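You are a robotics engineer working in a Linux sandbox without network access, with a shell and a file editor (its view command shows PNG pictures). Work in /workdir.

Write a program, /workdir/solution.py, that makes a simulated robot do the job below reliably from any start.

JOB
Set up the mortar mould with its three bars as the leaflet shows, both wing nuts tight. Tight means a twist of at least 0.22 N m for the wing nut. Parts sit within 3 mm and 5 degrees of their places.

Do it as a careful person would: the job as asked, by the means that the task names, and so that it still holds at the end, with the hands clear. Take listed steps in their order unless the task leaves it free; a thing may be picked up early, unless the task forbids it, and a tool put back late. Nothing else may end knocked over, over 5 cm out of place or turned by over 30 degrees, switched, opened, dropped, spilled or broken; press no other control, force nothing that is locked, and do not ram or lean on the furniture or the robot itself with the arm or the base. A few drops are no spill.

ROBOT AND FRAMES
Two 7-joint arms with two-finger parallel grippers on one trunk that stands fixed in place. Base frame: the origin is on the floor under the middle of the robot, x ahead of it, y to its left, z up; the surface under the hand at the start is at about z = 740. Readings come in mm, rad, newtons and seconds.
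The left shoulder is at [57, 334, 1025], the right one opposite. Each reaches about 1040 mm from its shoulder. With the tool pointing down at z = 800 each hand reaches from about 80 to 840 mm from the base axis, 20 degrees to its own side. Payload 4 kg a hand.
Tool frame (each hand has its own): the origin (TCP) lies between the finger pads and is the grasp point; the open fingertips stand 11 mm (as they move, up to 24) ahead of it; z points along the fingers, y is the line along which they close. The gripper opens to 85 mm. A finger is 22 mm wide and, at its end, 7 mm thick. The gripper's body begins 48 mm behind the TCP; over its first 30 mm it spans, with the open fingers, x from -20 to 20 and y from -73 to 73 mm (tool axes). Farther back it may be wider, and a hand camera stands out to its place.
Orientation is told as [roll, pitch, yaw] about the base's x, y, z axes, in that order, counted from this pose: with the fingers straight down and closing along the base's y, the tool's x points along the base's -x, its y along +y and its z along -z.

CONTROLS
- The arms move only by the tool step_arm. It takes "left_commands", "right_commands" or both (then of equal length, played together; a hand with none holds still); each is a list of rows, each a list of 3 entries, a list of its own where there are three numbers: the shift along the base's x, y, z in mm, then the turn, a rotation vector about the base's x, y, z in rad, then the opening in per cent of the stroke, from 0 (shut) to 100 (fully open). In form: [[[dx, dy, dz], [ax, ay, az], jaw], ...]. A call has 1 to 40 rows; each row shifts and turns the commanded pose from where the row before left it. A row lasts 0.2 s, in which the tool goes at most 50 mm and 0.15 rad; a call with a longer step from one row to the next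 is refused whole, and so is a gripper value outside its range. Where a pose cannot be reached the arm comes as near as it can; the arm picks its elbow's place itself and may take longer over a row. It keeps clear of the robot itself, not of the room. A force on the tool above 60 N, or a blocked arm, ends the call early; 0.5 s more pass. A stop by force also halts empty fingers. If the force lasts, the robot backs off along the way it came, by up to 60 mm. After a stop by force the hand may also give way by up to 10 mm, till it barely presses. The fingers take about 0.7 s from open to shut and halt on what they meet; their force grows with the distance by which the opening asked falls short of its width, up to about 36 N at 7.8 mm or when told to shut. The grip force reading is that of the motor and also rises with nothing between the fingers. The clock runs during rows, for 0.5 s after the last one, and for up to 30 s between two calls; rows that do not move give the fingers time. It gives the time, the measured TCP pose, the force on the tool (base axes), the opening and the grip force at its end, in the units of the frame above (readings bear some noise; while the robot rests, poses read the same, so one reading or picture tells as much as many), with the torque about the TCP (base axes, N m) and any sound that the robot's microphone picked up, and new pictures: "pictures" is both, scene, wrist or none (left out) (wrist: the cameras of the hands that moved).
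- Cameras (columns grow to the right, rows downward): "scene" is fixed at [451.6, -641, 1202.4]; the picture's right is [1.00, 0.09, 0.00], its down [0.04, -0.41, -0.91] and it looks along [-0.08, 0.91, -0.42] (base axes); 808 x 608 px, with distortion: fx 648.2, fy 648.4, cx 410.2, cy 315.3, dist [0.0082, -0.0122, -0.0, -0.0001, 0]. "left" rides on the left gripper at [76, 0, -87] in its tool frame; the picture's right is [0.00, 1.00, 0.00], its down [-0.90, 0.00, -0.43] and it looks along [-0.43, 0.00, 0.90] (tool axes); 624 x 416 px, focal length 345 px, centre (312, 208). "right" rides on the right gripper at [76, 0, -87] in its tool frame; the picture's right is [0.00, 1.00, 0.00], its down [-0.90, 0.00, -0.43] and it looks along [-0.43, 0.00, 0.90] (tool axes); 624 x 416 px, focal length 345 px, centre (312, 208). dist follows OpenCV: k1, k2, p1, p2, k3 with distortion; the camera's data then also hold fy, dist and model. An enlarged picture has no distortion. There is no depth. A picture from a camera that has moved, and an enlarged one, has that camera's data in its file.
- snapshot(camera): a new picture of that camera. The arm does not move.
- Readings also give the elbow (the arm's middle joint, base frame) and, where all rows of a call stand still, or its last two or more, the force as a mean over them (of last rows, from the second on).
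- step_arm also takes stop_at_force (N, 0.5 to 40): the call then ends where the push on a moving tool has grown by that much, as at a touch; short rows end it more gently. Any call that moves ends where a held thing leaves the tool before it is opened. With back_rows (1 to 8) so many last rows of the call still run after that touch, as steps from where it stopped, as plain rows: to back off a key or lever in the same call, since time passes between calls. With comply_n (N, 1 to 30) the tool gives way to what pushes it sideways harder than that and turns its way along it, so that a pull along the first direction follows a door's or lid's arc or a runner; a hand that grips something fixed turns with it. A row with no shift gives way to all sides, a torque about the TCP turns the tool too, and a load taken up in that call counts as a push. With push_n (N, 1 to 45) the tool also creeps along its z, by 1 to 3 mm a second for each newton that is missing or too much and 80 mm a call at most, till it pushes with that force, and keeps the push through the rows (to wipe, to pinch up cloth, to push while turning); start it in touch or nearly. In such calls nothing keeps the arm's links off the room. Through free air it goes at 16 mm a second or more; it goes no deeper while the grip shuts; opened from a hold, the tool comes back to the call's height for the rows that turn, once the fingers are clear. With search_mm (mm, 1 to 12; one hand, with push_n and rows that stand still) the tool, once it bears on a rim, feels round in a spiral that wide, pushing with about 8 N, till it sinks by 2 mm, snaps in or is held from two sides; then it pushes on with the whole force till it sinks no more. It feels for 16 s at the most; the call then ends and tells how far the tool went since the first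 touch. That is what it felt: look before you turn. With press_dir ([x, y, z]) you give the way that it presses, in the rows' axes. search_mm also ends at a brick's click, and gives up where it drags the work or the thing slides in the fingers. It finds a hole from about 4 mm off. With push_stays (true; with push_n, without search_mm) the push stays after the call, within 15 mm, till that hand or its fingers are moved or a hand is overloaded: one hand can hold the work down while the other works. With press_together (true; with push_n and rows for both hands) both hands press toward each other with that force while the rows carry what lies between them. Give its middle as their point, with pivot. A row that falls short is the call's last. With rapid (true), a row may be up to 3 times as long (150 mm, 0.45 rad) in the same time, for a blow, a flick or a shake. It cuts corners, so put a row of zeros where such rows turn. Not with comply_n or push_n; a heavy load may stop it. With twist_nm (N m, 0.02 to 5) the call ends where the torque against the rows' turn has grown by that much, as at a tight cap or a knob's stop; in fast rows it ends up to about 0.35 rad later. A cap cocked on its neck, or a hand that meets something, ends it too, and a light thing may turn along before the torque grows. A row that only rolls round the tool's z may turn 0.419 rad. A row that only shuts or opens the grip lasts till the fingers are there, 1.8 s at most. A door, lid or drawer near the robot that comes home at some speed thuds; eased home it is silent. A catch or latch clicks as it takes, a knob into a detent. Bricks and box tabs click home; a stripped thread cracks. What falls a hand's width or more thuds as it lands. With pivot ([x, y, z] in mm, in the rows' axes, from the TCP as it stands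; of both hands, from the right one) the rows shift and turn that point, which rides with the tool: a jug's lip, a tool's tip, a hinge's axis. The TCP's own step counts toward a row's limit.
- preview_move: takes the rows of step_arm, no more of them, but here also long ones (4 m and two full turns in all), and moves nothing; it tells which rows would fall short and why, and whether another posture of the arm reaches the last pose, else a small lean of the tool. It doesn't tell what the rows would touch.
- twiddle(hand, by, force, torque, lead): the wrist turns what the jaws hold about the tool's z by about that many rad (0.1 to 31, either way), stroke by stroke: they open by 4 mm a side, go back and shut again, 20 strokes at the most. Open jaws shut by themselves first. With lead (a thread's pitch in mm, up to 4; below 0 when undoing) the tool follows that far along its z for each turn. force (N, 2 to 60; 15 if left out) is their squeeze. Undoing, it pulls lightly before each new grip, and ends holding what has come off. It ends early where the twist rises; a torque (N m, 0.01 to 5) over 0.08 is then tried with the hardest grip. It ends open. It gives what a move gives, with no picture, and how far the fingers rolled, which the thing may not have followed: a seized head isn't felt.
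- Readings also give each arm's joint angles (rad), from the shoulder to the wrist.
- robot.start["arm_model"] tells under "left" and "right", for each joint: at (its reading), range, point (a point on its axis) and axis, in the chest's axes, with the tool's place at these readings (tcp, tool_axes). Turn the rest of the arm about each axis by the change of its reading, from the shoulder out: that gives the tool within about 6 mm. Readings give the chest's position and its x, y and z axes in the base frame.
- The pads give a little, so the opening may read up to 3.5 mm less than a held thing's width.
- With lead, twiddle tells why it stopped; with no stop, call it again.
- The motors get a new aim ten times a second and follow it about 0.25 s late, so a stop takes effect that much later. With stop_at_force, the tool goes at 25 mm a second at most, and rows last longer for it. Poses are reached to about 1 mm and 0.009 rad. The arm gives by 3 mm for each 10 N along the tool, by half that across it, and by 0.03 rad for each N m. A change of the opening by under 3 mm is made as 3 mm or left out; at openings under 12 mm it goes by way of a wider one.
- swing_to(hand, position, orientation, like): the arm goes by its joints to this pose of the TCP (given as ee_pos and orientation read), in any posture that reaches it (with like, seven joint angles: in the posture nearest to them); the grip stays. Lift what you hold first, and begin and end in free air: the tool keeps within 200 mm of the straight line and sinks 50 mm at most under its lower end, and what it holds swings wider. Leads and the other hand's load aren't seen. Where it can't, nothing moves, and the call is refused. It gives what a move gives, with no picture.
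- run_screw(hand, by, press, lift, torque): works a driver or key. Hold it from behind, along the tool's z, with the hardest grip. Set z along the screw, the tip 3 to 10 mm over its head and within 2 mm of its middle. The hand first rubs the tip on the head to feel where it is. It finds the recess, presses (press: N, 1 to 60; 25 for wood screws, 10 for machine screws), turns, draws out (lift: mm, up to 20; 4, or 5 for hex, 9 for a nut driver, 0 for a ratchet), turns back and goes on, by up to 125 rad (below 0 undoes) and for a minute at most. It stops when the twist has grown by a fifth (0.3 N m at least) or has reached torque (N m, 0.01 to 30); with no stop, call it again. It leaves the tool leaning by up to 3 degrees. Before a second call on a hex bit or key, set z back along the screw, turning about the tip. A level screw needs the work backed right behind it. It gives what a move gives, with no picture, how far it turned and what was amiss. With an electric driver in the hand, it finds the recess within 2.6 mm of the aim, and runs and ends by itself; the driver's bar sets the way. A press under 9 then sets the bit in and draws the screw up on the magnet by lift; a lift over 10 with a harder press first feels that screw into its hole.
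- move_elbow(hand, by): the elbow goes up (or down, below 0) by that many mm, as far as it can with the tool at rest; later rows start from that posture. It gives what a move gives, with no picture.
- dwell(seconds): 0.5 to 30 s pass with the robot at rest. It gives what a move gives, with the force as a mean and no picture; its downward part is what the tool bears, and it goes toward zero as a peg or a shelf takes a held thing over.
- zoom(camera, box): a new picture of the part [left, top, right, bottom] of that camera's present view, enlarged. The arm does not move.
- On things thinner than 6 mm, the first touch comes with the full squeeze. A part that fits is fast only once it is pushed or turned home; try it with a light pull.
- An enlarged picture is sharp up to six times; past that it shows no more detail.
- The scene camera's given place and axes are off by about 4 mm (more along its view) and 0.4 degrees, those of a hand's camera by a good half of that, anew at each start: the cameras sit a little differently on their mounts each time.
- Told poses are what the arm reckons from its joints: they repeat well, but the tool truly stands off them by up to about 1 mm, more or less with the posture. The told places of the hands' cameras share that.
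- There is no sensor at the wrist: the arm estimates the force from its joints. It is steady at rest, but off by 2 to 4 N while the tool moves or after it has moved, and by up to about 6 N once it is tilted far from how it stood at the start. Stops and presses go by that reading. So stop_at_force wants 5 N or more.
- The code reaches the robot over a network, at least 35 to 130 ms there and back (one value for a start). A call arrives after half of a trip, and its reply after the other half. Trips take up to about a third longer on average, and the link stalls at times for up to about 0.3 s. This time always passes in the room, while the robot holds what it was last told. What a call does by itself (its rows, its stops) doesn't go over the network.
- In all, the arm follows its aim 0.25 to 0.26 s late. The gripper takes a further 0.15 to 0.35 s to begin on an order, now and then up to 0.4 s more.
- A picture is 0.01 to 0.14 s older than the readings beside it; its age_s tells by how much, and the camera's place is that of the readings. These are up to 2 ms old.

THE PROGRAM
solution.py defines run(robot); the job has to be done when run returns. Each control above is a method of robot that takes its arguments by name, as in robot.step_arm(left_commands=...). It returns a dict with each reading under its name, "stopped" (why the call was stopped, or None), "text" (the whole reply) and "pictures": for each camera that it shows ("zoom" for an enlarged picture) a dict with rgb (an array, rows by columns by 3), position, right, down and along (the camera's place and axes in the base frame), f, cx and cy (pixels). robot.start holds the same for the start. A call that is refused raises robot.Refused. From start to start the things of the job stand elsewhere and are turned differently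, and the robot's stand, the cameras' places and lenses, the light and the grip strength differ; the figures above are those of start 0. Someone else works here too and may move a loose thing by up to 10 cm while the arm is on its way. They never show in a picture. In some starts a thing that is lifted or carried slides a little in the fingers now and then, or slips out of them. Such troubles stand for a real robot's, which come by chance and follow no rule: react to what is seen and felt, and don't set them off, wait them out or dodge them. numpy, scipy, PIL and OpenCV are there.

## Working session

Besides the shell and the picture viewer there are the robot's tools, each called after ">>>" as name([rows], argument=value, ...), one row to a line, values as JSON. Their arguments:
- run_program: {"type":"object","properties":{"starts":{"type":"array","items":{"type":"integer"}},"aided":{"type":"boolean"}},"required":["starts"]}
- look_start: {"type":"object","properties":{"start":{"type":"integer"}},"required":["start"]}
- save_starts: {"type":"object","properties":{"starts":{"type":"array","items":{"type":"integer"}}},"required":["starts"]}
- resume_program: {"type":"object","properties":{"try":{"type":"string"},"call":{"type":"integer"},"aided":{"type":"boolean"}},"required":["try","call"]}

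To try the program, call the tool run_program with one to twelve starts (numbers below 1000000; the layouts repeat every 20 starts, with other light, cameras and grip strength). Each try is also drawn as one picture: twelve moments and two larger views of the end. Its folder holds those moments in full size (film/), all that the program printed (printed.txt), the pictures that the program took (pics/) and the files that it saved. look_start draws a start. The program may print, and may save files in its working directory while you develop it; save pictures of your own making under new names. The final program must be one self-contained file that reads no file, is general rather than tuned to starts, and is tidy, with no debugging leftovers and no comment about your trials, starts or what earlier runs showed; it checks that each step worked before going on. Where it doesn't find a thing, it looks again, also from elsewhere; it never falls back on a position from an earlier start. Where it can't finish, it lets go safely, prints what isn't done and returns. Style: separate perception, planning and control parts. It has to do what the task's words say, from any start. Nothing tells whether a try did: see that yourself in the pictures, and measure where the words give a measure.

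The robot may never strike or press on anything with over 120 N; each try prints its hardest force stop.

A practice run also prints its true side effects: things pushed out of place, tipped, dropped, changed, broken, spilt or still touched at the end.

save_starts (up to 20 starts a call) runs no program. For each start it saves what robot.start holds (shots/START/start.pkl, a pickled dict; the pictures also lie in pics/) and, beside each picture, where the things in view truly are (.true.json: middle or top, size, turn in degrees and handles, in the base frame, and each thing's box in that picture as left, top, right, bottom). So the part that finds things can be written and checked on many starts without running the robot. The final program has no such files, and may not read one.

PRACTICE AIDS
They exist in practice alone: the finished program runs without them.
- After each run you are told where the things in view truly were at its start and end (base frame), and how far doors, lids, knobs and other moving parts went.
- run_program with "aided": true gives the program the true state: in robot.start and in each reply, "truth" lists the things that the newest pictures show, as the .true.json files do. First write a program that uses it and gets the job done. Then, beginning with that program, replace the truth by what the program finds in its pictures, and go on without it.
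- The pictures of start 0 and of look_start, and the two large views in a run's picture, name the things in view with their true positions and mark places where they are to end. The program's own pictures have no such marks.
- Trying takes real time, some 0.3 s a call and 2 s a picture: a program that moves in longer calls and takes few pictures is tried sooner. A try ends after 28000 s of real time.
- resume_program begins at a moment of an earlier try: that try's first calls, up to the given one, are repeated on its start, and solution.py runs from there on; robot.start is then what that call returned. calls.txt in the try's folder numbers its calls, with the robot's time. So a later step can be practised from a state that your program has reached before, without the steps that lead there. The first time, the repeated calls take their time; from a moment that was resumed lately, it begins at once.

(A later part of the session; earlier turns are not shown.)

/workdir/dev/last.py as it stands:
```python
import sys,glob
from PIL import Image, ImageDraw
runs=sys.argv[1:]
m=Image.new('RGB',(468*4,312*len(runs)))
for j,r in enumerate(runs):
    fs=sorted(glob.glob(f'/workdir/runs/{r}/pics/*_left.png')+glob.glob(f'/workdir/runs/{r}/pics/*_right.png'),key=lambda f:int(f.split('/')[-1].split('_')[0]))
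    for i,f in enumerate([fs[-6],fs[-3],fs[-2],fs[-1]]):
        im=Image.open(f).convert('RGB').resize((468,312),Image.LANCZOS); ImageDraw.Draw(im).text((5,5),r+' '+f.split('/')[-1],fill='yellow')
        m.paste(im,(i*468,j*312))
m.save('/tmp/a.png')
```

>>> run_program(starts=[77,61,62,63,64])

```text
start 77: the program ran to its end; ended at 1427 s after 664 calls; force stops 0; side effects: none; picture: runs/057_start77/film.png
truly, at the start (base frame, mm): mould base middle [631.0, 156.0, 788.0], turned 178.0 degrees; grooved wall middle [425.0, 495.0, 760.0], turned -92.0 degrees; grooved wall middle [479.0, 360.0, 760.0], turned -95.0 degrees; brass divider middle [580.0, 27.0, 766.0], turned -90.0 degrees; brass divider middle [581.0, -17.0, 766.0], turned -90.0 degrees; brass divider middle [581.0, -61.0, 766.0], turned -90.0 degrees; brass divider middle [581.0, -105.0, 766.0], turned -90.0 degrees; red hopper frame middle [705.0, 463.0, 748.0], turned -79.0 degrees; blue bar guide middle [401.0, 86.0, 746.0], turned -96.0 degrees; black collared bar middle [693.0, -55.0, 788.0], turned -113.0 degrees; yellow collared bar middle [671.0, -106.0, 788.0], turned -113.0 degrees; black collared bar middle [715.0, -5.0, 788.0], turned -113.0 degrees; wing nut middle [460.0, 62.0, 748.0], turned 171.0 degrees; wing nut middle [450.0, -163.0, 748.0], turned 21.0 degrees; divider holder middle [581.0, -39.0, 749.0], turned -90.0 degrees; bar holder middle [693.0, -55.0, 756.0], turned -113.0 degrees
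truly, at the end (base frame, mm): mould base middle [631.0, 156.0, 788.0], turned 178.0 degrees; grooved wall middle [632.0, 182.0, 772.0], turned 178.0 degrees; grooved wall middle [630.0, 130.0, 772.0], turned -2.0 degrees; brass divider middle [655.0, 155.0, 772.0], turned -2.0 degrees; brass divider middle [607.0, 157.0, 772.0], turned -2.0 degrees; brass divider middle [559.0, 159.0, 772.0], turned -2.0 degrees; red hopper frame middle [632.0, 156.0, 800.0], turned -2.0 degrees; blue bar guide middle [631.0, 156.0, 814.0], turned -2.0 degrees; black collared bar middle [584.0, 158.0, 804.0], turned -2.0 degrees; yellow collared bar middle [632.0, 156.0, 804.0], turned 150.0 degrees; black collared bar middle [680.0, 154.0, 804.0], turned -90.0 degrees; wing nut middle [521.0, 160.0, 830.0], turned 83.0 degrees; wing nut middle [741.0, 152.0, 830.0], turned 178.0 degrees
Wing nut 1 holds against 0.9 N m.
Wing nut 2 holds against 1.0 N m.
Wing nut 1 holds against 1.3 N m.
The mould is set up.

start 61: the program ran to its end; ended at 1343 s after 626 calls; force stops 0; side effects: none; picture: runs/057_start61/film.png
truly, at the start (base frame, mm): mould base middle [537.0, 61.0, 788.0], turned -90.0 degrees; grooved wall middle [449.0, 318.0, 760.0], turned -29.0 degrees; grooved wall middle [337.0, 364.0, 760.0], turned 92.0 degrees; brass divider middle [395.0, -122.0, 766.0], turned -75.0 degrees; brass divider middle [406.0, -165.0, 766.0], turned -75.0 degrees; brass divider middle [418.0, -207.0, 766.0], turned -75.0 degrees; brass divider middle [429.0, -250.0, 766.0], turned -75.0 degrees; red hopper frame middle [609.0, 395.0, 748.0], turned -105.0 degrees; blue bar guide middle [384.0, 98.0, 746.0], turned -104.0 degrees; black collared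 bar middle [546.0, -182.0, 788.0], turned -60.0 degrees; yellow collared bar middle [573.0, -229.0, 788.0], turned -60.0 degrees; black collared bar middle [518.0, -134.0, 788.0], turned -60.0 degrees; wing nut middle [472.0, -331.0, 748.0], turned -96.0 degrees; wing nut middle [319.0, -84.0, 748.0], turned -120.0 degrees; divider holder middle [412.0, -186.0, 749.0], turned -75.0 degrees; bar holder middle [546.0, -182.0, 756.0], turned -60.0 degrees
truly, at the end (base frame, mm): mould base middle [537.0, 61.0, 788.0], turned -90.0 degrees; grooved wall middle [511.0, 61.0, 772.0], turned -90.0 degrees; grooved wall middle [563.0, 61.0, 772.0], turned 90.0 degrees; brass divider middle [537.0, 37.0, 772.0], turned -90.0 degrees; brass divider middle [536.0, -11.0, 772.0], turned -90.0 degrees; brass divider middle [538.0, 85.0, 772.0], turned -90.0 degrees; brass divider middle [538.0, 133.0, 772.0], turned 90.0 degrees; red hopper frame middle [537.0, 61.0, 800.0], turned -90.0 degrees; blue bar guide middle [537.0, 61.0, 814.0], turned -90.0 degrees; black collared bar middle [538.0, 13.0, 804.0], turned -90.0 degrees; yellow collared bar middle [537.0, 61.0, 804.0], turned 120.0 degrees; black collared bar middle [538.0, 108.0, 804.0], turned -91.0 degrees; wing nut middle [537.0, 171.0, 830.0], turned 0.0 degrees; wing nut middle [537.0, -49.0, 830.0], turned -90.0 degrees; divider holder middle [412.0, -186.0, 749.0], turned -75.0 degrees; steel thumb nut middle [615.0, -555.0, 747.0], turned -90.0 degrees
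Setback with a wing nut on its stud: the right arm cannot go that way with the wing nut.
Setback with a wing nut on its stud: the left arm cannot go that way with the wing nut.
Wing nut 1 holds against 1.0 N m.
Wing nut 2 holds against 1.2 N m.
Wing nut 1 holds against 0.8 N m.
The mould is set up.

start 62: the program ran to its end; ended at 1292 s after 618 calls; force stops 0; side effects: none; picture: runs/057_start62/film.png
truly, at the start (base frame, mm): mould base middle [501.0, 159.0, 788.0], turned -119.0 degrees; grooved wall middle [317.0, 484.0, 760.0], turned -83.0 degrees; grooved wall middle [389.0, 418.0, 760.0], turned 85.0 degrees; brass divider middle [359.0, -34.0, 766.0], turned -61.0 degrees; brass divider middle [380.0, -73.0, 766.0], turned -61.0 degrees; brass divider middle [401.0, -111.0, 766.0], turned -61.0 degrees; brass divider middle [422.0, -150.0, 766.0], turned -61.0 degrees; red hopper frame middle [486.0, 459.0, 748.0], turned -105.0 degrees; blue bar guide middle [283.0, 175.0, 746.0], turned -74.0 degrees; black collared bar middle [566.0, -136.0, 788.0], turned -86.0 degrees; yellow collared bar middle [570.0, -191.0, 788.0], turned -86.0 degrees; black collared bar middle [562.0, -81.0, 788.0], turned -86.0 degrees; wing nut middle [511.0, -265.0, 748.0], turned 17.0 degrees; wing nut middle [308.0, -225.0, 748.0], turned 109.0 degrees; divider holder middle [391.0, -92.0, 749.0], turned -61.0 degrees; bar holder middle [566.0, -136.0, 756.0], turned -86.0 degrees
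truly, at the end (base frame, mm): mould base middle [501.0, 159.0, 788.0], turned -119.0 degrees; grooved wall middle [523.0, 146.0, 772.0], turned 61.0 degrees; grooved wall middle [478.0, 171.0, 772.0], turned -119.0 degrees; brass divider middle [466.0, 95.0, 772.0], turned -119.0 degrees; brass divider middle [512.0, 180.0, 772.0], turned -119.0 degrees; brass divider middle [489.0, 138.0, 772.0], turned -119.0 degrees; brass divider middle [535.0, 222.0, 772.0], turned -119.0 degrees; red hopper frame middle [500.0, 159.0, 800.0], turned -119.0 degrees; blue bar guide middle [500.0, 158.0, 814.0], turned -119.0 degrees; black collared bar middle [523.0, 200.0, 804.0], turned -120.0 degrees; yellow collared bar middle [500.0, 158.0, 804.0], turned 151.0 degrees; black collared bar middle [477.0, 117.0, 804.0], turned -118.0 degrees; wing nut middle [447.0, 63.0, 830.0], turned 93.0 degrees; wing nut middle [554.0, 255.0, 830.0], turned 150.0 degrees
Wing nut 1 holds against 0.8 N m.
Wing nut 2 holds against 1.2 N m.
Wing nut 1 holds against 1.2 N m.
The mould is set up.

start 63: the program ran to its end; ended at 1581 s after 713 calls; force stops 0; side effects: none; picture: runs/057_start63/film.png
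truly, at the start (base frame, mm): mould base middle [500.0, 177.0, 788.0], turned -74.0 degrees; grooved wall middle [388.0, 91.0, 760.0], turned 93.0 degrees; grooved wall middle [634.0, 410.0, 760.0], turned 38.0 degrees; brass divider middle [480.0, -83.0, 766.0], turned -90.0 degrees; brass divider middle [480.0, -127.0, 766.0], turned -90.0 degrees; brass divider middle [481.0, -171.0, 766.0], turned -90.0 degrees; brass divider middle [481.0, -215.0, 766.0], turned -90.0 degrees; red hopper frame middle [659.0, 163.0, 748.0], turned -85.0 degrees; blue bar guide middle [567.0, -241.0, 746.0], turned 83.0 degrees; black collared bar middle [675.0, -216.0, 788.0], turned -108.0 degrees; yellow collared bar middle [658.0, -268.0, 788.0], turned -108.0 degrees; black collared bar middle [691.0, -164.0, 788.0], turned -108.0 degrees; wing nut middle [828.0, -190.0, 748.0], turned -118.0 degrees; wing nut middle [688.0, -15.0, 748.0], turned -146.0 degrees; divider holder middle [481.0, -149.0, 749.0], turned -90.0 degrees; bar holder middle [675.0, -216.0, 756.0], turned -108.0 degrees
truly, at the end (base frame, mm): mould base middle [501.0, 177.0, 788.0], turned -74.0 degrees; grooved wall middle [526.0, 184.0, 772.0], turned 106.0 degrees; grooved wall middle [476.0, 170.0, 772.0], turned -74.0 degrees; brass divider middle [507.0, 154.0, 772.0], turned -74.0 degrees; brass divider middle [521.0, 108.0, 772.0], turned -74.0 degrees; brass divider middle [495.0, 200.0, 772.0], turned -74.0 degrees; brass divider middle [481.0, 246.0, 772.0], turned 106.0 degrees; red hopper frame middle [501.0, 177.0, 800.0], turned -74.0 degrees; blue bar guide middle [501.0, 178.0, 814.0], turned -74.0 degrees; black collared bar middle [514.0, 132.0, 804.0], turned -75.0 degrees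; yellow collared bar middle [501.0, 177.0, 804.0], turned -17.0 degrees; black collared bar middle [488.0, 224.0, 804.0], turned -134.0 degrees; wing nut middle [470.0, 283.0, 830.0], turned 6.0 degrees; wing nut middle [531.0, 72.0, 830.0], turned 106.0 degrees; divider holder middle [480.0, -149.0, 749.0], turned -90.0 degrees
Setback with the hopper frame: the left arm stopped: the hopper frame slipped out.
Wing nut 1 holds against 1.0 N m.
Wing nut 2 holds against 1.4 N m.
Wing nut 1 holds against 1.1 N m.
The mould is set up.

start 64: the program ran to its end; ended at 1768 s after 776 calls; force stops 0; side effects: none; picture: runs/057_start64/film.png
truly, at the start (base frame, mm): mould base middle [577.0, 178.0, 788.0], turned -63.0 degrees; grooved wall middle [421.0, 542.0, 760.0], turned 64.0 degrees; grooved wall middle [503.0, 437.0, 760.0], turned -98.0 degrees; brass divider middle [381.0, 30.0, 766.0], turned -87.0 degrees; brass divider middle [383.0, -14.0, 766.0], turned -87.0 degrees; brass divider middle [384.0, -58.0, 766.0], turned -87.0 degrees; brass divider middle [386.0, -102.0, 766.0], turned -87.0 degrees; red hopper frame middle [644.0, 520.0, 748.0], turned -92.0 degrees; blue bar guide middle [437.0, 304.0, 746.0], turned -90.0 degrees; black collared bar middle [674.0, -63.0, 788.0], turned -98.0 degrees; yellow collared bar middle [666.0, -118.0, 788.0], turned -98.0 degrees; black collared bar middle [681.0, -9.0, 788.0], turned -98.0 degrees; wing nut middle [667.0, -228.0, 748.0], turned -25.0 degrees; wing nut middle [531.0, -26.0, 748.0], turned 81.0 degrees; bar holder middle [674.0, -63.0, 756.0], turned -98.0 degrees; divider holder middle [384.0, -36.0, 749.0], turned -87.0 degrees
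truly, at the end (base frame, mm): mould base middle [577.0, 178.0, 788.0], turned -63.0 degrees; grooved wall middle [600.0, 190.0, 772.0], turned 117.0 degrees; grooved wall middle [554.0, 166.0, 772.0], turned -63.0 degrees; brass divider middle [544.0, 242.0, 772.0], turned -63.0 degrees; brass divider middle [587.0, 157.0, 772.0], turned -63.0 degrees; brass divider middle [609.0, 114.0, 772.0], turned -63.0 degrees; brass divider middle [566.0, 200.0, 772.0], turned -63.0 degrees; red hopper frame middle [576.0, 178.0, 800.0], turned 117.0 degrees; blue bar guide middle [576.0, 178.0, 814.0], turned 117.0 degrees; black collared bar middle [554.0, 221.0, 804.0], turned -35.0 degrees; yellow collared bar middle [576.0, 178.0, 804.0], turned -66.0 degrees; black collared bar middle [598.0, 136.0, 804.0], turned -36.0 degrees; wing nut middle [627.0, 80.0, 830.0], turned -33.0 degrees; wing nut middle [527.0, 276.0, 830.0], turned -174.0 degrees
Setback with the hopper frame: the left arm stopped: the hopper frame slipped out.
Setback with a wing nut on its stud: the right arm stopped: the wing nut slipped out.
Setback with a wing nut on its stud: the wing nut is not where it was.
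Setback with a wing nut on its stud: the fingers missed the wing nut.
Wing nut 1 holds against 0.7 N m.
Wing nut 2 holds against 1.1 N m.
Wing nut 1 holds against 1.3 N m.
The mould is set up.
```

```bash
cd /workdir && python3 dev/last.py runs/057_start77 runs/057_start61 runs/057_start62 runs/057_start63 runs/057_start64; grep -n -i "def bar\|def collared" -A16 src/25_models.py
```

```text
57:def bar_shape(name):
58-    shape = Shape(name, 2.0).rod((0, 0), 0, 3, 2.0, 3.8, rims=(True, False))
59-    shape.rod((0, 0), 3, COLLAR_LOW, 3.8, rims=(True, False))
60-    shape.rod((0, 0), COLLAR_LOW + 0.5, COLLAR_HIGH - 0.5, 8.4)
61-    return shape.rod((0, 0), COLLAR_HIGH - 0.5, 83.6, 4.0, rims=(False, True))
62-
63-
64-def nut_shape():
65-    """The wings stand along x."""
66-    shape = Shape("wing nut", 1.5).rod((0, 0), 0.2, BOSS_HEIGHT - 0.2, BOSS_RADIUS)
67-    shape.hole((0, 0, BOSS_HEIGHT - 0.2), 4.4).hole((0, 0, 0.2), 4.4, facing=-1)
68-    for yaw in (0, np.pi):
69-        shape.prism(WING, -2.1, 2.1, frame=turn(yaw * Z) @ turn(90 * DEG * X))
70-    return shape
71-
72-
73-def rack_shape():
Traceback (most recent call last):
  File "/workdir/dev/last.py", line 7, in <module>
    for i,f in enumerate([fs[-6],fs[-3],fs[-2],fs[-1]]):
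                          ~~^^^^
IndexError: list index out of range
```

View /tmp/a.png

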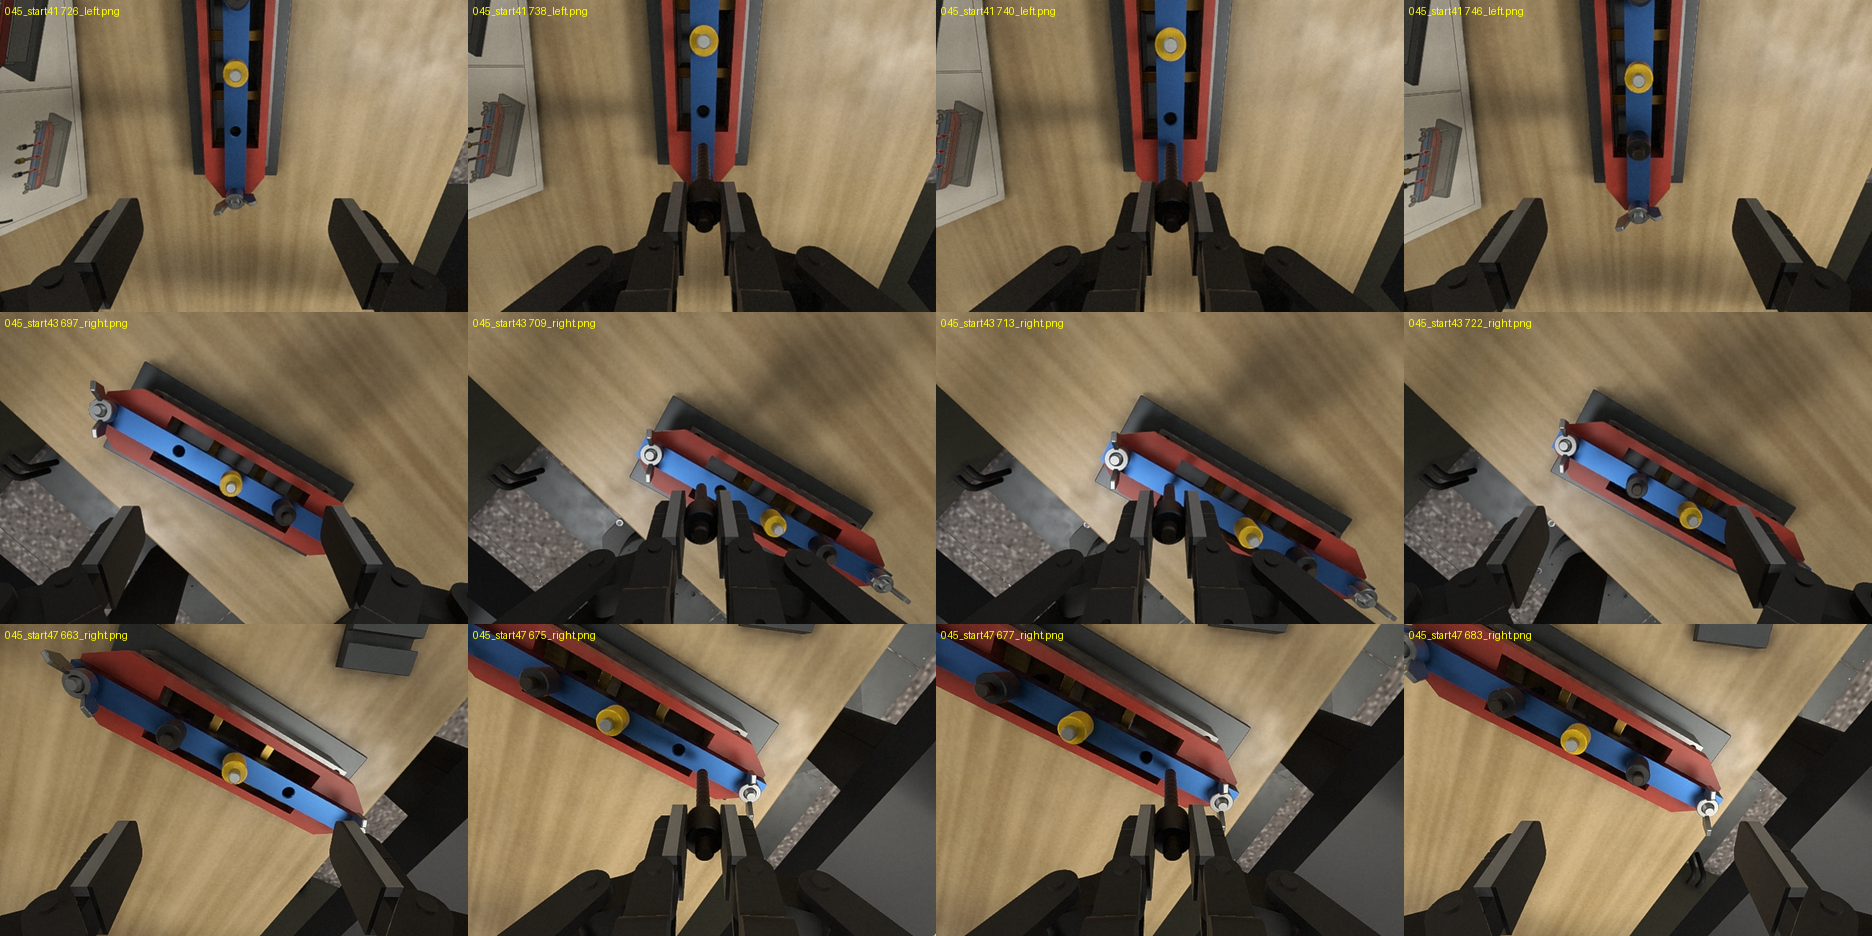

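```bash
cd /workdir && cat dev/last.py; ls runs/057_start77 runs/057_start77/film; ls runs/057_start77/pics | tail -8; ls runs/057_start77/pics | wc -l; df -h /workdir | tail -1
```

```text
import sys,glob
from PIL import Image, ImageDraw
runs=sys.argv[1:]
m=Image.new('RGB',(468*4,312*len(runs)))
for j,r in enumerate(runs):
    fs=sorted(glob.glob(f'/workdir/runs/{r}/pics/*_left.png')+glob.glob(f'/workdir/runs/{r}/pics/*_right.png'),key=lambda f:int(f.split('/')[-1].split('_')[0]))
    for i,f in enumerate([fs[-6],fs[-3],fs[-2],fs[-1]]):
        im=Image.open(f).convert('RGB').resize((468,312),Image.LANCZOS); ImageDraw.Draw(im).text((5,5),r+' '+f.split('/')[-1],fill='yellow')
        m.paste(im,(i*468,j*312))
m.save('/tmp/a.png')
runs/057_start77:
calls.txt
film
film.png
pics
printed.txt
solution.py

runs/057_start77/film:
00_0s.png
01_44s.png
02_113s.png
03_162s.png
04_232s.png
05_325s.png
06_503s.png
07_695s.png
08_903s.png
09_1056s.png
10_1237s.png
11_1427s.png
697_right.json
697_right.png
704_right.json
704_right.png
708_right.json
708_right.png
718_left.json
718_left.png
202
/dev/vda        252G   16G   66G  20% /
```

```bash
cd /workdir && python3 dev/last.py 057_start77 057_start61 057_start62 057_start63 057_start64
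```

```text
(no output)
```

View /tmp/a.png

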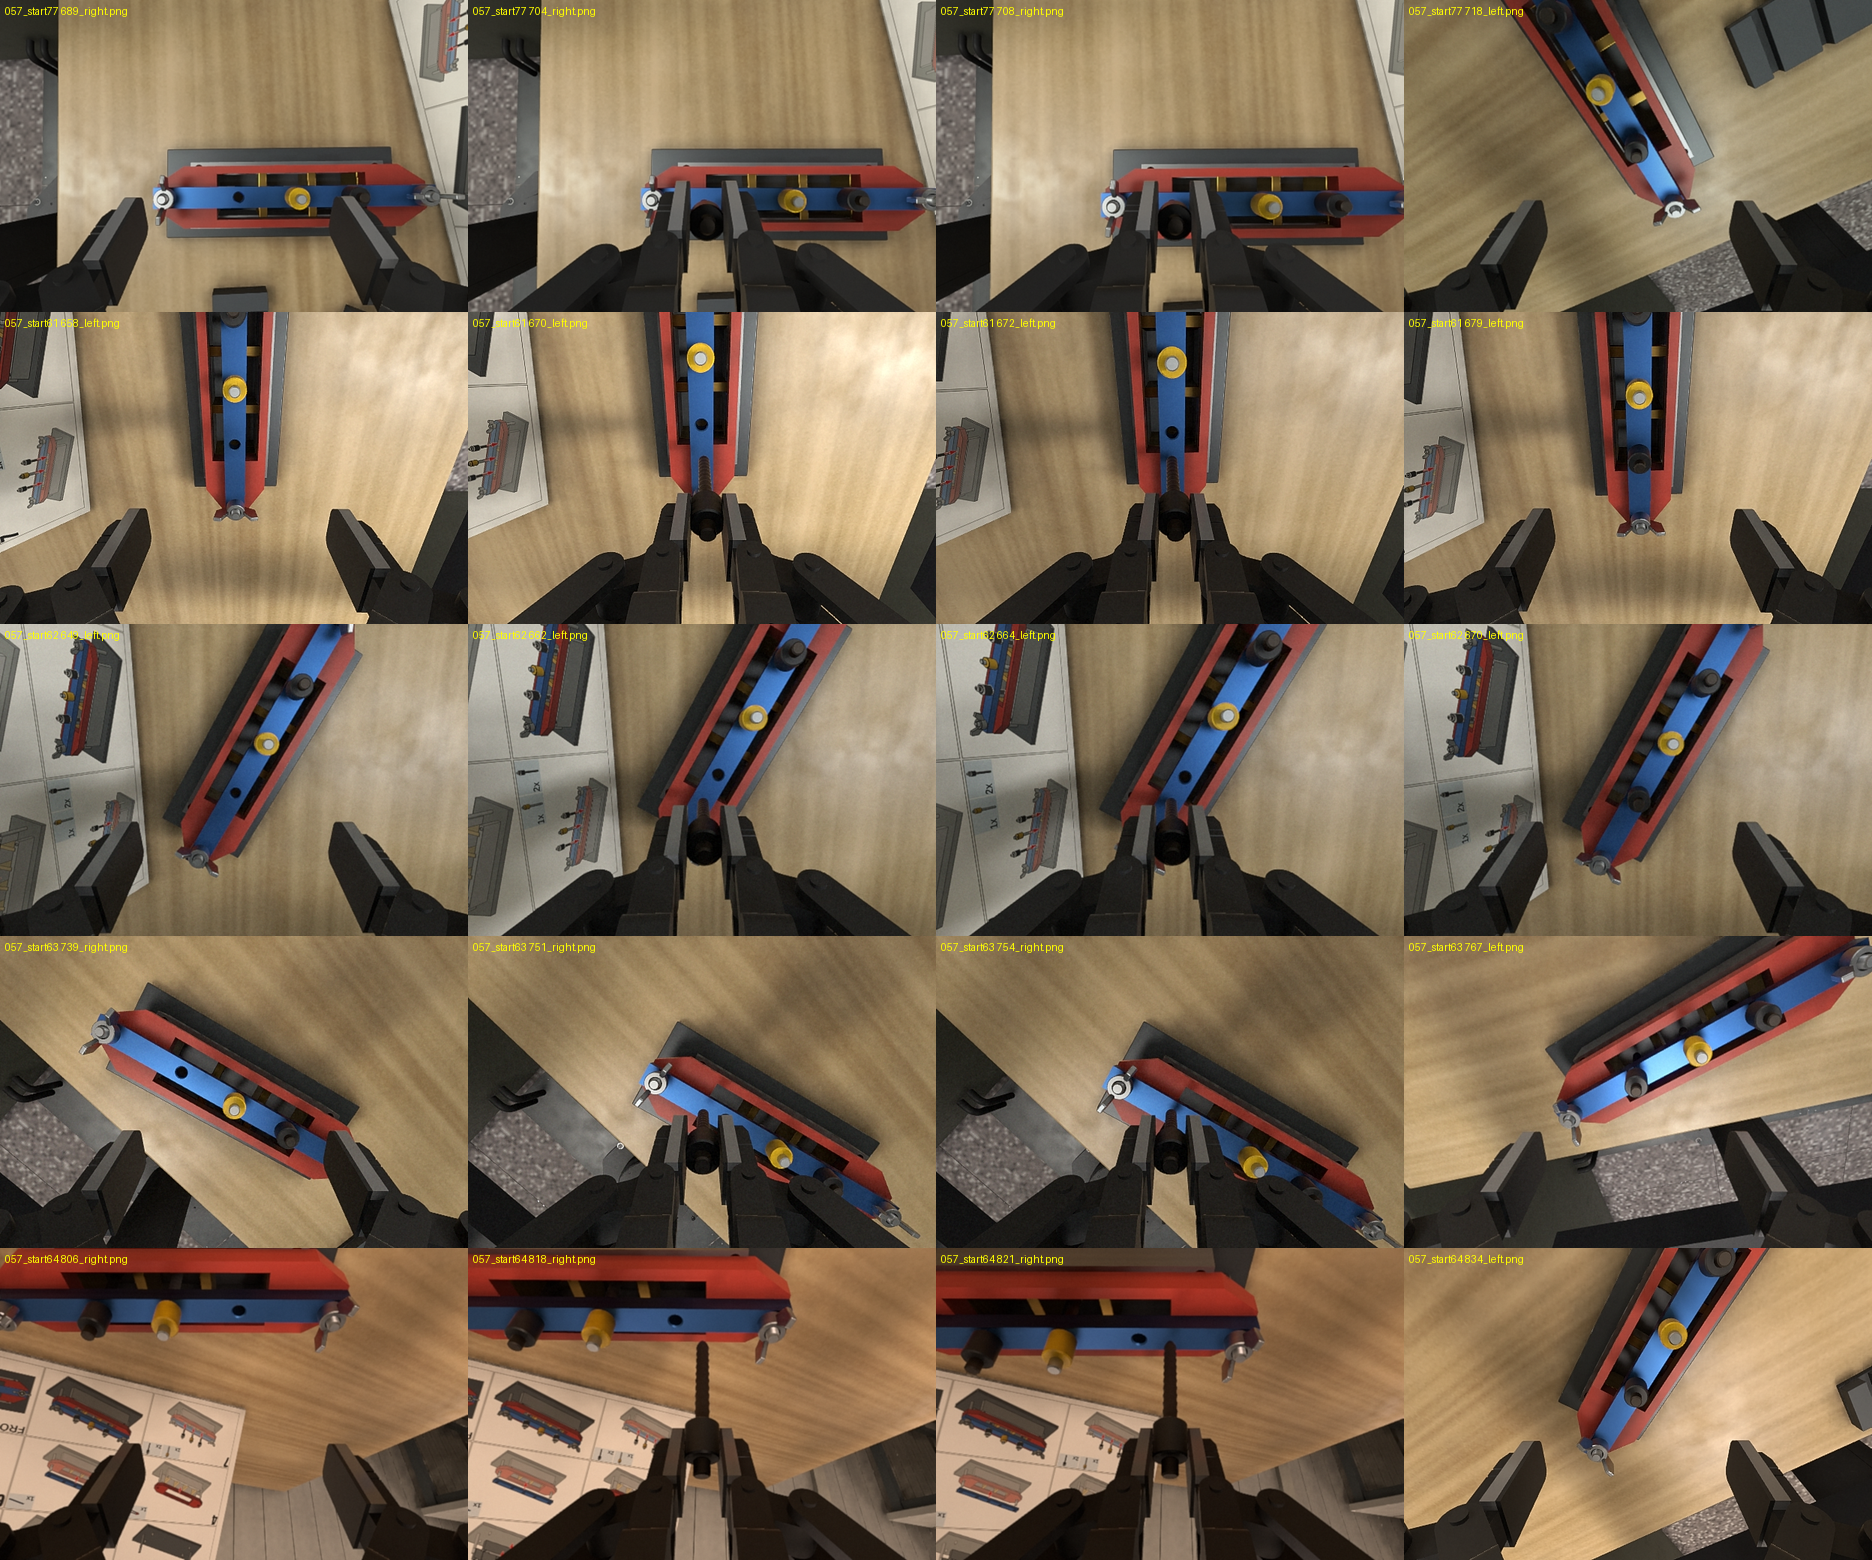

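View /workdir/runs/057_start77/film.png

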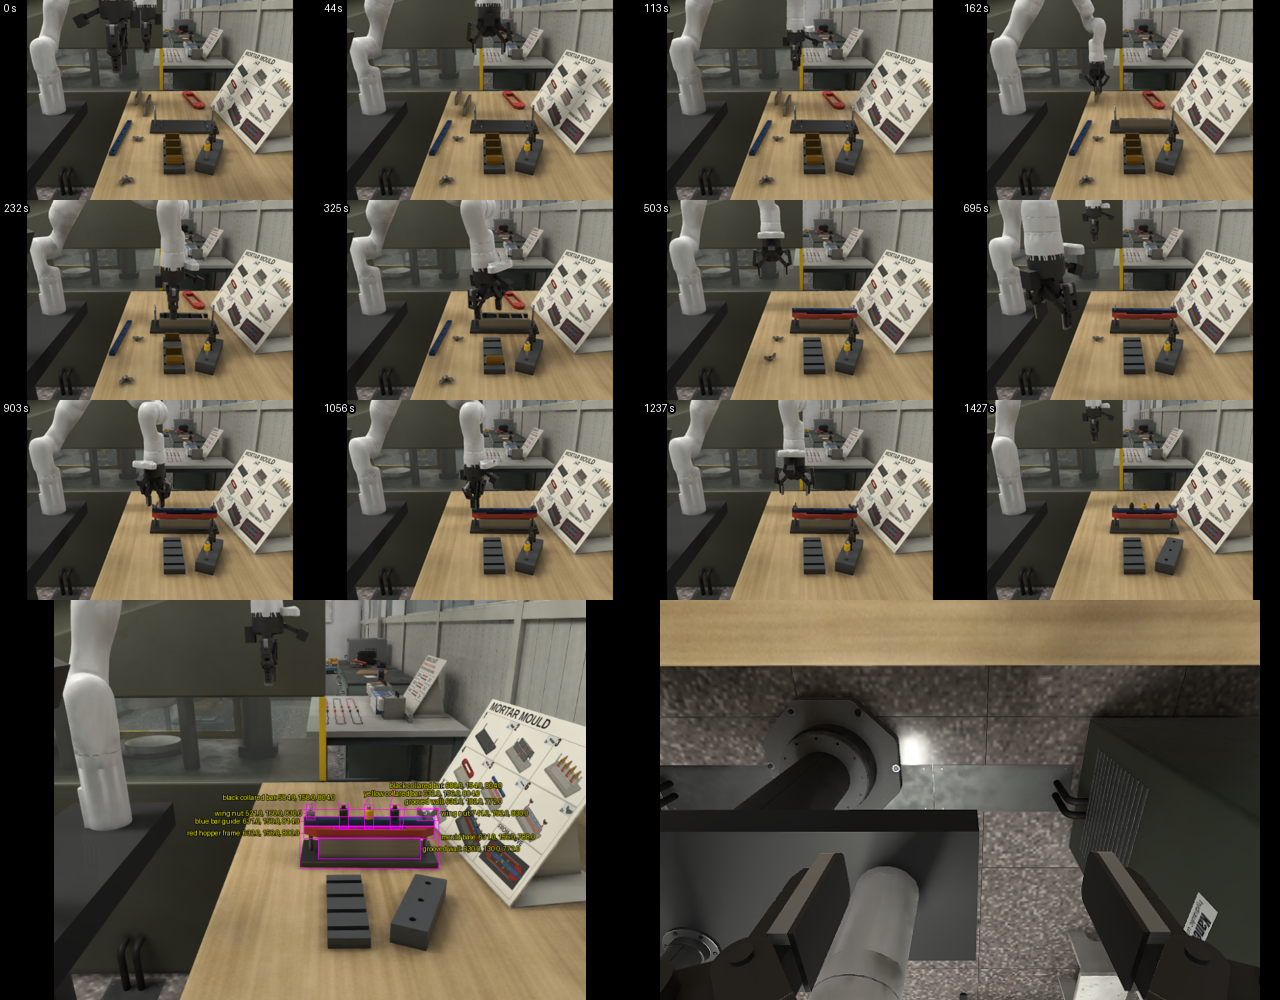

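>>> run_program(starts=[65,66,67,68,69])

```text
start 65: the program ran to its end; ended at 1229 s after 584 calls; force stops 0; side effects: none; picture: runs/058_start65/film.png
truly, at the start (base frame, mm): mould base middle [518.0, 193.0, 788.0], turned 86.0 degrees; grooved wall middle [375.0, 190.0, 760.0], turned -94.0 degrees; grooved wall middle [417.0, 455.0, 760.0], turned -89.0 degrees; brass divider middle [451.0, -1.0, 766.0], turned -89.0 degrees; brass divider middle [452.0, -45.0, 766.0], turned -89.0 degrees; brass divider middle [452.0, -89.0, 766.0], turned -89.0 degrees; brass divider middle [453.0, -133.0, 766.0], turned -89.0 degrees; red hopper frame middle [518.0, 467.0, 748.0], turned 104.0 degrees; blue bar guide middle [317.0, 359.0, 746.0], turned 94.0 degrees; black collared bar middle [545.0, -39.0, 788.0], turned -105.0 degrees; yellow collared bar middle [530.0, -92.0, 788.0], turned -105.0 degrees; black collared bar middle [560.0, 14.0, 788.0], turned -105.0 degrees; wing nut middle [279.0, -218.0, 748.0], turned -94.0 degrees; wing nut middle [370.0, 13.0, 748.0], turned -53.0 degrees; leaflet middle [726.0, 158.0, 873.0], turned -91.0 degrees; divider holder middle [452.0, -67.0, 749.0], turned -89.0 degrees
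truly, at the end (base frame, mm): mould base middle [518.0, 193.0, 788.0], turned 85.0 degrees; grooved wall middle [492.0, 195.0, 772.0], turned -95.0 degrees; grooved wall middle [544.0, 191.0, 772.0], turned 85.0 degrees; brass divider middle [524.0, 265.0, 772.0], turned -94.0 degrees; brass divider middle [513.0, 121.0, 772.0], turned -94.0 degrees; brass divider middle [517.0, 169.0, 772.0], turned -94.0 degrees; brass divider middle [520.0, 217.0, 772.0], turned -94.0 degrees; red hopper frame middle [518.0, 193.0, 800.0], turned 85.0 degrees; blue bar guide middle [518.0, 193.0, 814.0], turned 85.0 degrees; black collared bar middle [515.0, 145.0, 804.0], turned -94.0 degrees; yellow collared bar middle [519.0, 193.0, 804.0], turned -94.0 degrees; black collared bar middle [522.0, 241.0, 804.0], turned -94.0 degrees; wing nut middle [510.0, 83.0, 830.0], turned 115.0 degrees; wing nut middle [527.0, 303.0, 830.0], turned 9.0 degrees
Wing nut 1 holds against 0.8 N m.
Wing nut 2 holds against 1.3 N m.
Wing nut 1 holds against 0.9 N m.
The mould is set up.

start 66: the program ran to its end; ended at 1514 s after 699 calls; force stops 0; side effects: none; picture: runs/058_start66/film.png
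truly, at the start (base frame, mm): mould base middle [548.0, 31.0, 788.0], turned -88.0 degrees; grooved wall middle [380.0, 110.0, 760.0], turned 62.0 degrees; grooved wall middle [475.0, 412.0, 760.0], turned 94.0 degrees; brass divider middle [429.0, -210.0, 766.0], turned -109.0 degrees; brass divider middle [415.0, -251.0, 766.0], turned -109.0 degrees; brass divider middle [400.0, -293.0, 766.0], turned -109.0 degrees; brass divider middle [386.0, -334.0, 766.0], turned -109.0 degrees; red hopper frame middle [605.0, 354.0, 748.0], turned -91.0 degrees; blue bar guide middle [465.0, -10.0, 746.0], turned -90.0 degrees; black collared bar middle [594.0, -220.0, 788.0], turned -104.0 degrees; yellow collared bar middle [581.0, -274.0, 788.0], turned -104.0 degrees; black collared bar middle [607.0, -167.0, 788.0], turned -104.0 degrees; wing nut middle [669.0, -208.0, 748.0], turned -98.0 degrees; wing nut middle [655.0, 9.0, 748.0], turned 36.0 degrees; divider holder middle [407.0, -272.0, 749.0], turned -109.0 degrees; bar holder middle [594.0, -220.0, 756.0], turned -104.0 degrees
truly, at the end (base frame, mm): mould base middle [548.0, 31.0, 788.0], turned -88.0 degrees; grooved wall middle [522.0, 30.0, 772.0], turned -88.0 degrees; grooved wall middle [574.0, 32.0, 772.0], turned 92.0 degrees; brass divider middle [551.0, -41.0, 772.0], turned -88.0 degrees; brass divider middle [549.0, 7.0, 772.0], turned -88.0 degrees; brass divider middle [547.0, 55.0, 772.0], turned 92.0 degrees; brass divider middle [546.0, 103.0, 772.0], turned 92.0 degrees; red hopper frame middle [548.0, 31.0, 800.0], turned -88.0 degrees; blue bar guide middle [548.0, 31.0, 814.0], turned -88.0 degrees; black collared bar middle [545.0, 79.0, 804.0], turned -85.0 degrees; black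 collared bar middle [549.0, -16.0, 804.0], turned -86.0 degrees; wing nut middle [544.0, 141.0, 830.0], turned -20.0 degrees; wing nut middle [552.0, -79.0, 830.0], turned -57.0 degrees; divider holder middle [407.0, -272.0, 749.0], turned -109.0 degrees
Setback with a wing nut on its stud: the wing nut is not where it was.
Wing nut 1 holds against 1.0 N m.
Wing nut 2 holds against 0.8 N m.
Wing nut 1 holds against 0.9 N m.
The mould is set up.

start 67: the program ran to its end; ended at 1397 s after 642 calls; force stops 0; side effects: none; picture: runs/058_start67/film.png
truly, at the start (base frame, mm): mould base middle [453.0, 48.0, 788.0], turned 177.0 degrees; grooved wall middle [671.0, 489.0, 760.0], turned 172.0 degrees; grooved wall middle [512.0, 390.0, 760.0], turned -94.0 degrees; brass divider middle [382.0, -84.0, 766.0], turned -69.0 degrees; brass divider middle [397.0, -125.0, 766.0], turned -69.0 degrees; brass divider middle [413.0, -166.0, 766.0], turned -69.0 degrees; brass divider middle [429.0, -207.0, 766.0], turned -69.0 degrees; red hopper frame middle [616.0, 323.0, 748.0], turned -93.0 degrees; blue bar guide middle [440.0, 246.0, 746.0], turned 106.0 degrees; black collared bar middle [566.0, -121.0, 788.0], turned -76.0 degrees; yellow collared bar middle [579.0, -175.0, 788.0], turned -76.0 degrees; black collared bar middle [553.0, -68.0, 788.0], turned -76.0 degrees; wing nut middle [620.0, -240.0, 748.0], turned 73.0 degrees; wing nut middle [622.0, 6.0, 748.0], turned 26.0 degrees; divider holder middle [405.0, -145.0, 749.0], turned -69.0 degrees; bar holder middle [566.0, -121.0, 756.0], turned -76.0 degrees
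truly, at the end (base frame, mm): mould base middle [453.0, 48.0, 788.0], turned 177.0 degrees; grooved wall middle [452.0, 22.0, 772.0], turned -3.0 degrees; grooved wall middle [455.0, 74.0, 772.0], turned 177.0 degrees; brass divider middle [478.0, 47.0, 772.0], turned -3.0 degrees; brass divider middle [525.0, 44.0, 772.0], turned -3.0 degrees; brass divider middle [429.0, 49.0, 772.0], turned -2.0 degrees; brass divider middle [381.0, 51.0, 772.0], turned -3.0 degrees; red hopper frame middle [454.0, 47.0, 800.0], turned -3.0 degrees; blue bar guide middle [454.0, 47.0, 814.0], turned 177.0 degrees; black collared bar middle [406.0, 49.0, 804.0], turned 87.0 degrees; yellow collared bar middle [454.0, 48.0, 804.0], turned 90.0 degrees; black collared bar middle [502.0, 45.0, 804.0], turned 58.0 degrees; wing nut middle [343.0, 53.0, 830.0], turned 71.0 degrees; wing nut middle [563.0, 42.0, 830.0], turned 57.0 degrees; divider holder middle [405.0, -146.0, 749.0], turned -69.0 degrees
Wing nut 1 holds against 0.8 N m.
Wing nut 2 holds against 1.2 N m.
Wing nut 1 holds against 0.9 N m.
The mould is set up.

start 68: the program ran to its end; ended at 1369 s after 642 calls; force stops 0; side effects: none; picture: runs/058_start68/film.png
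truly, at the start (base frame, mm): mould base middle [623.0, 96.0, 788.0], turned -71.0 degrees; grooved wall middle [421.0, 417.0, 760.0], turned 95.0 degrees; grooved wall middle [468.0, 322.0, 760.0], turned -96.0 degrees; brass divider middle [427.0, -117.0, 766.0], turned -82.0 degrees; brass divider middle [434.0, -160.0, 766.0], turned -82.0 degrees; brass divider middle [440.0, -204.0, 766.0], turned -82.0 degrees; brass divider middle [446.0, -247.0, 766.0], turned -82.0 degrees; red hopper frame middle [731.0, 407.0, 748.0], turned -163.0 degrees; blue bar guide middle [438.0, 79.0, 746.0], turned -84.0 degrees; black collared bar middle [655.0, -186.0, 788.0], turned -92.0 degrees; yellow collared bar middle [652.0, -241.0, 788.0], turned -92.0 degrees; black collared bar middle [657.0, -131.0, 788.0], turned -92.0 degrees; wing nut middle [369.0, 113.0, 748.0], turned -133.0 degrees; wing nut middle [519.0, -137.0, 748.0], turned 7.0 degrees; divider holder middle [437.0, -182.0, 749.0], turned -82.0 degrees; bar holder middle [655.0, -186.0, 756.0], turned -92.0 degrees
truly, at the end (base frame, mm): mould base middle [623.0, 96.0, 788.0], turned -72.0 degrees; grooved wall middle [648.0, 104.0, 772.0], turned 108.0 degrees; grooved wall middle [598.0, 88.0, 772.0], turned -72.0 degrees; brass divider middle [630.0, 73.0, 772.0], turned -71.0 degrees; brass divider middle [616.0, 119.0, 772.0], turned -71.0 degrees; brass divider middle [600.0, 165.0, 772.0], turned 108.0 degrees; red hopper frame middle [623.0, 96.0, 800.0], turned -72.0 degrees; blue bar guide middle [623.0, 96.0, 814.0], turned -72.0 degrees; black collared bar middle [638.0, 50.0, 804.0], turned -131.0 degrees; yellow collared bar middle [623.0, 95.0, 804.0], turned -139.0 degrees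; black collared bar middle [608.0, 141.0, 804.0], turned -102.0 degrees; wing nut middle [588.0, 200.0, 830.0], turned -154.0 degrees; divider holder middle [437.0, -183.0, 749.0], turned -82.0 degrees
Wing nut 1 holds against 0.8 N m.
Wing nut 2 holds against 1.0 N m.
Wing nut 1 holds against 1.1 N m.
The mould is set up.

start 69: the program ran to its end; ended at 1454 s after 675 calls; force stops 0; side effects: none; picture: runs/058_start69/film.png
truly, at the start (base frame, mm): mould base middle [454.0, 136.0, 788.0], turned -116.0 degrees; grooved wall middle [405.0, 391.0, 760.0], turned -97.0 degrees; grooved wall middle [475.0, 432.0, 760.0], turned -94.0 degrees; brass divider middle [326.0, -54.0, 766.0], turned -70.0 degrees; brass divider middle [341.0, -96.0, 766.0], turned -70.0 degrees; brass divider middle [356.0, -137.0, 766.0], turned -70.0 degrees; brass divider middle [371.0, -178.0, 766.0], turned -70.0 degrees; red hopper frame middle [641.0, 488.0, 748.0], turned -163.0 degrees; blue bar guide middle [304.0, 127.0, 746.0], turned -88.0 degrees; black collared bar middle [628.0, -65.0, 788.0], turned -83.0 degrees; yellow collared bar middle [635.0, -120.0, 788.0], turned -83.0 degrees; black collared bar middle [621.0, -10.0, 788.0], turned -83.0 degrees; wing nut middle [455.0, -84.0, 748.0], turned 65.0 degrees; wing nut middle [689.0, -194.0, 748.0], turned -40.0 degrees; divider holder middle [349.0, -116.0, 749.0], turned -70.0 degrees; bar holder middle [628.0, -65.0, 756.0], turned -83.0 degrees
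truly, at the end (base frame, mm): mould base middle [454.0, 136.0, 788.0], turned -116.0 degrees; grooved wall middle [478.0, 125.0, 772.0], turned 64.0 degrees; grooved wall middle [431.0, 148.0, 772.0], turned -116.0 degrees; brass divider middle [465.0, 158.0, 772.0], turned -116.0 degrees; brass divider middle [422.0, 72.0, 772.0], turned -116.0 degrees; brass divider middle [444.0, 115.0, 772.0], turned -116.0 degrees; brass divider middle [486.0, 201.0, 772.0], turned -116.0 degrees; red hopper frame middle [454.0, 136.0, 800.0], turned -116.0 degrees; blue bar guide middle [454.0, 136.0, 814.0], turned -116.0 degrees; black collared bar middle [433.0, 93.0, 804.0], turned -86.0 degrees; yellow collared bar middle [455.0, 137.0, 804.0], turned -114.0 degrees; black collared bar middle [475.0, 179.0, 804.0], turned -116.0 degrees; wing nut middle [406.0, 37.0, 830.0], turned 61.0 degrees; wing nut middle [502.0, 235.0, 830.0], turned 151.0 degrees; steel thumb nut middle [615.0, -505.0, 747.0], turned -90.0 degrees; divider holder middle [349.0, -116.0, 749.0], turned -70.0 degrees
Setback with a wall on its pins: the left arm stopped: the wall slipped out.
Setback with the hopper frame: the hopper frame is not where it was.
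Wing nut 1 holds against 0.8 N m.
Wing nut 2 holds against 1.1 N m.
Wing nut 1 holds against 1.1 N m.
The mould is set up.
```

```bash
cd /workdir && python3 dev/last.py 058_start65 058_start66 058_start67 058_start68 058_start69
```

```text
(no output)
```

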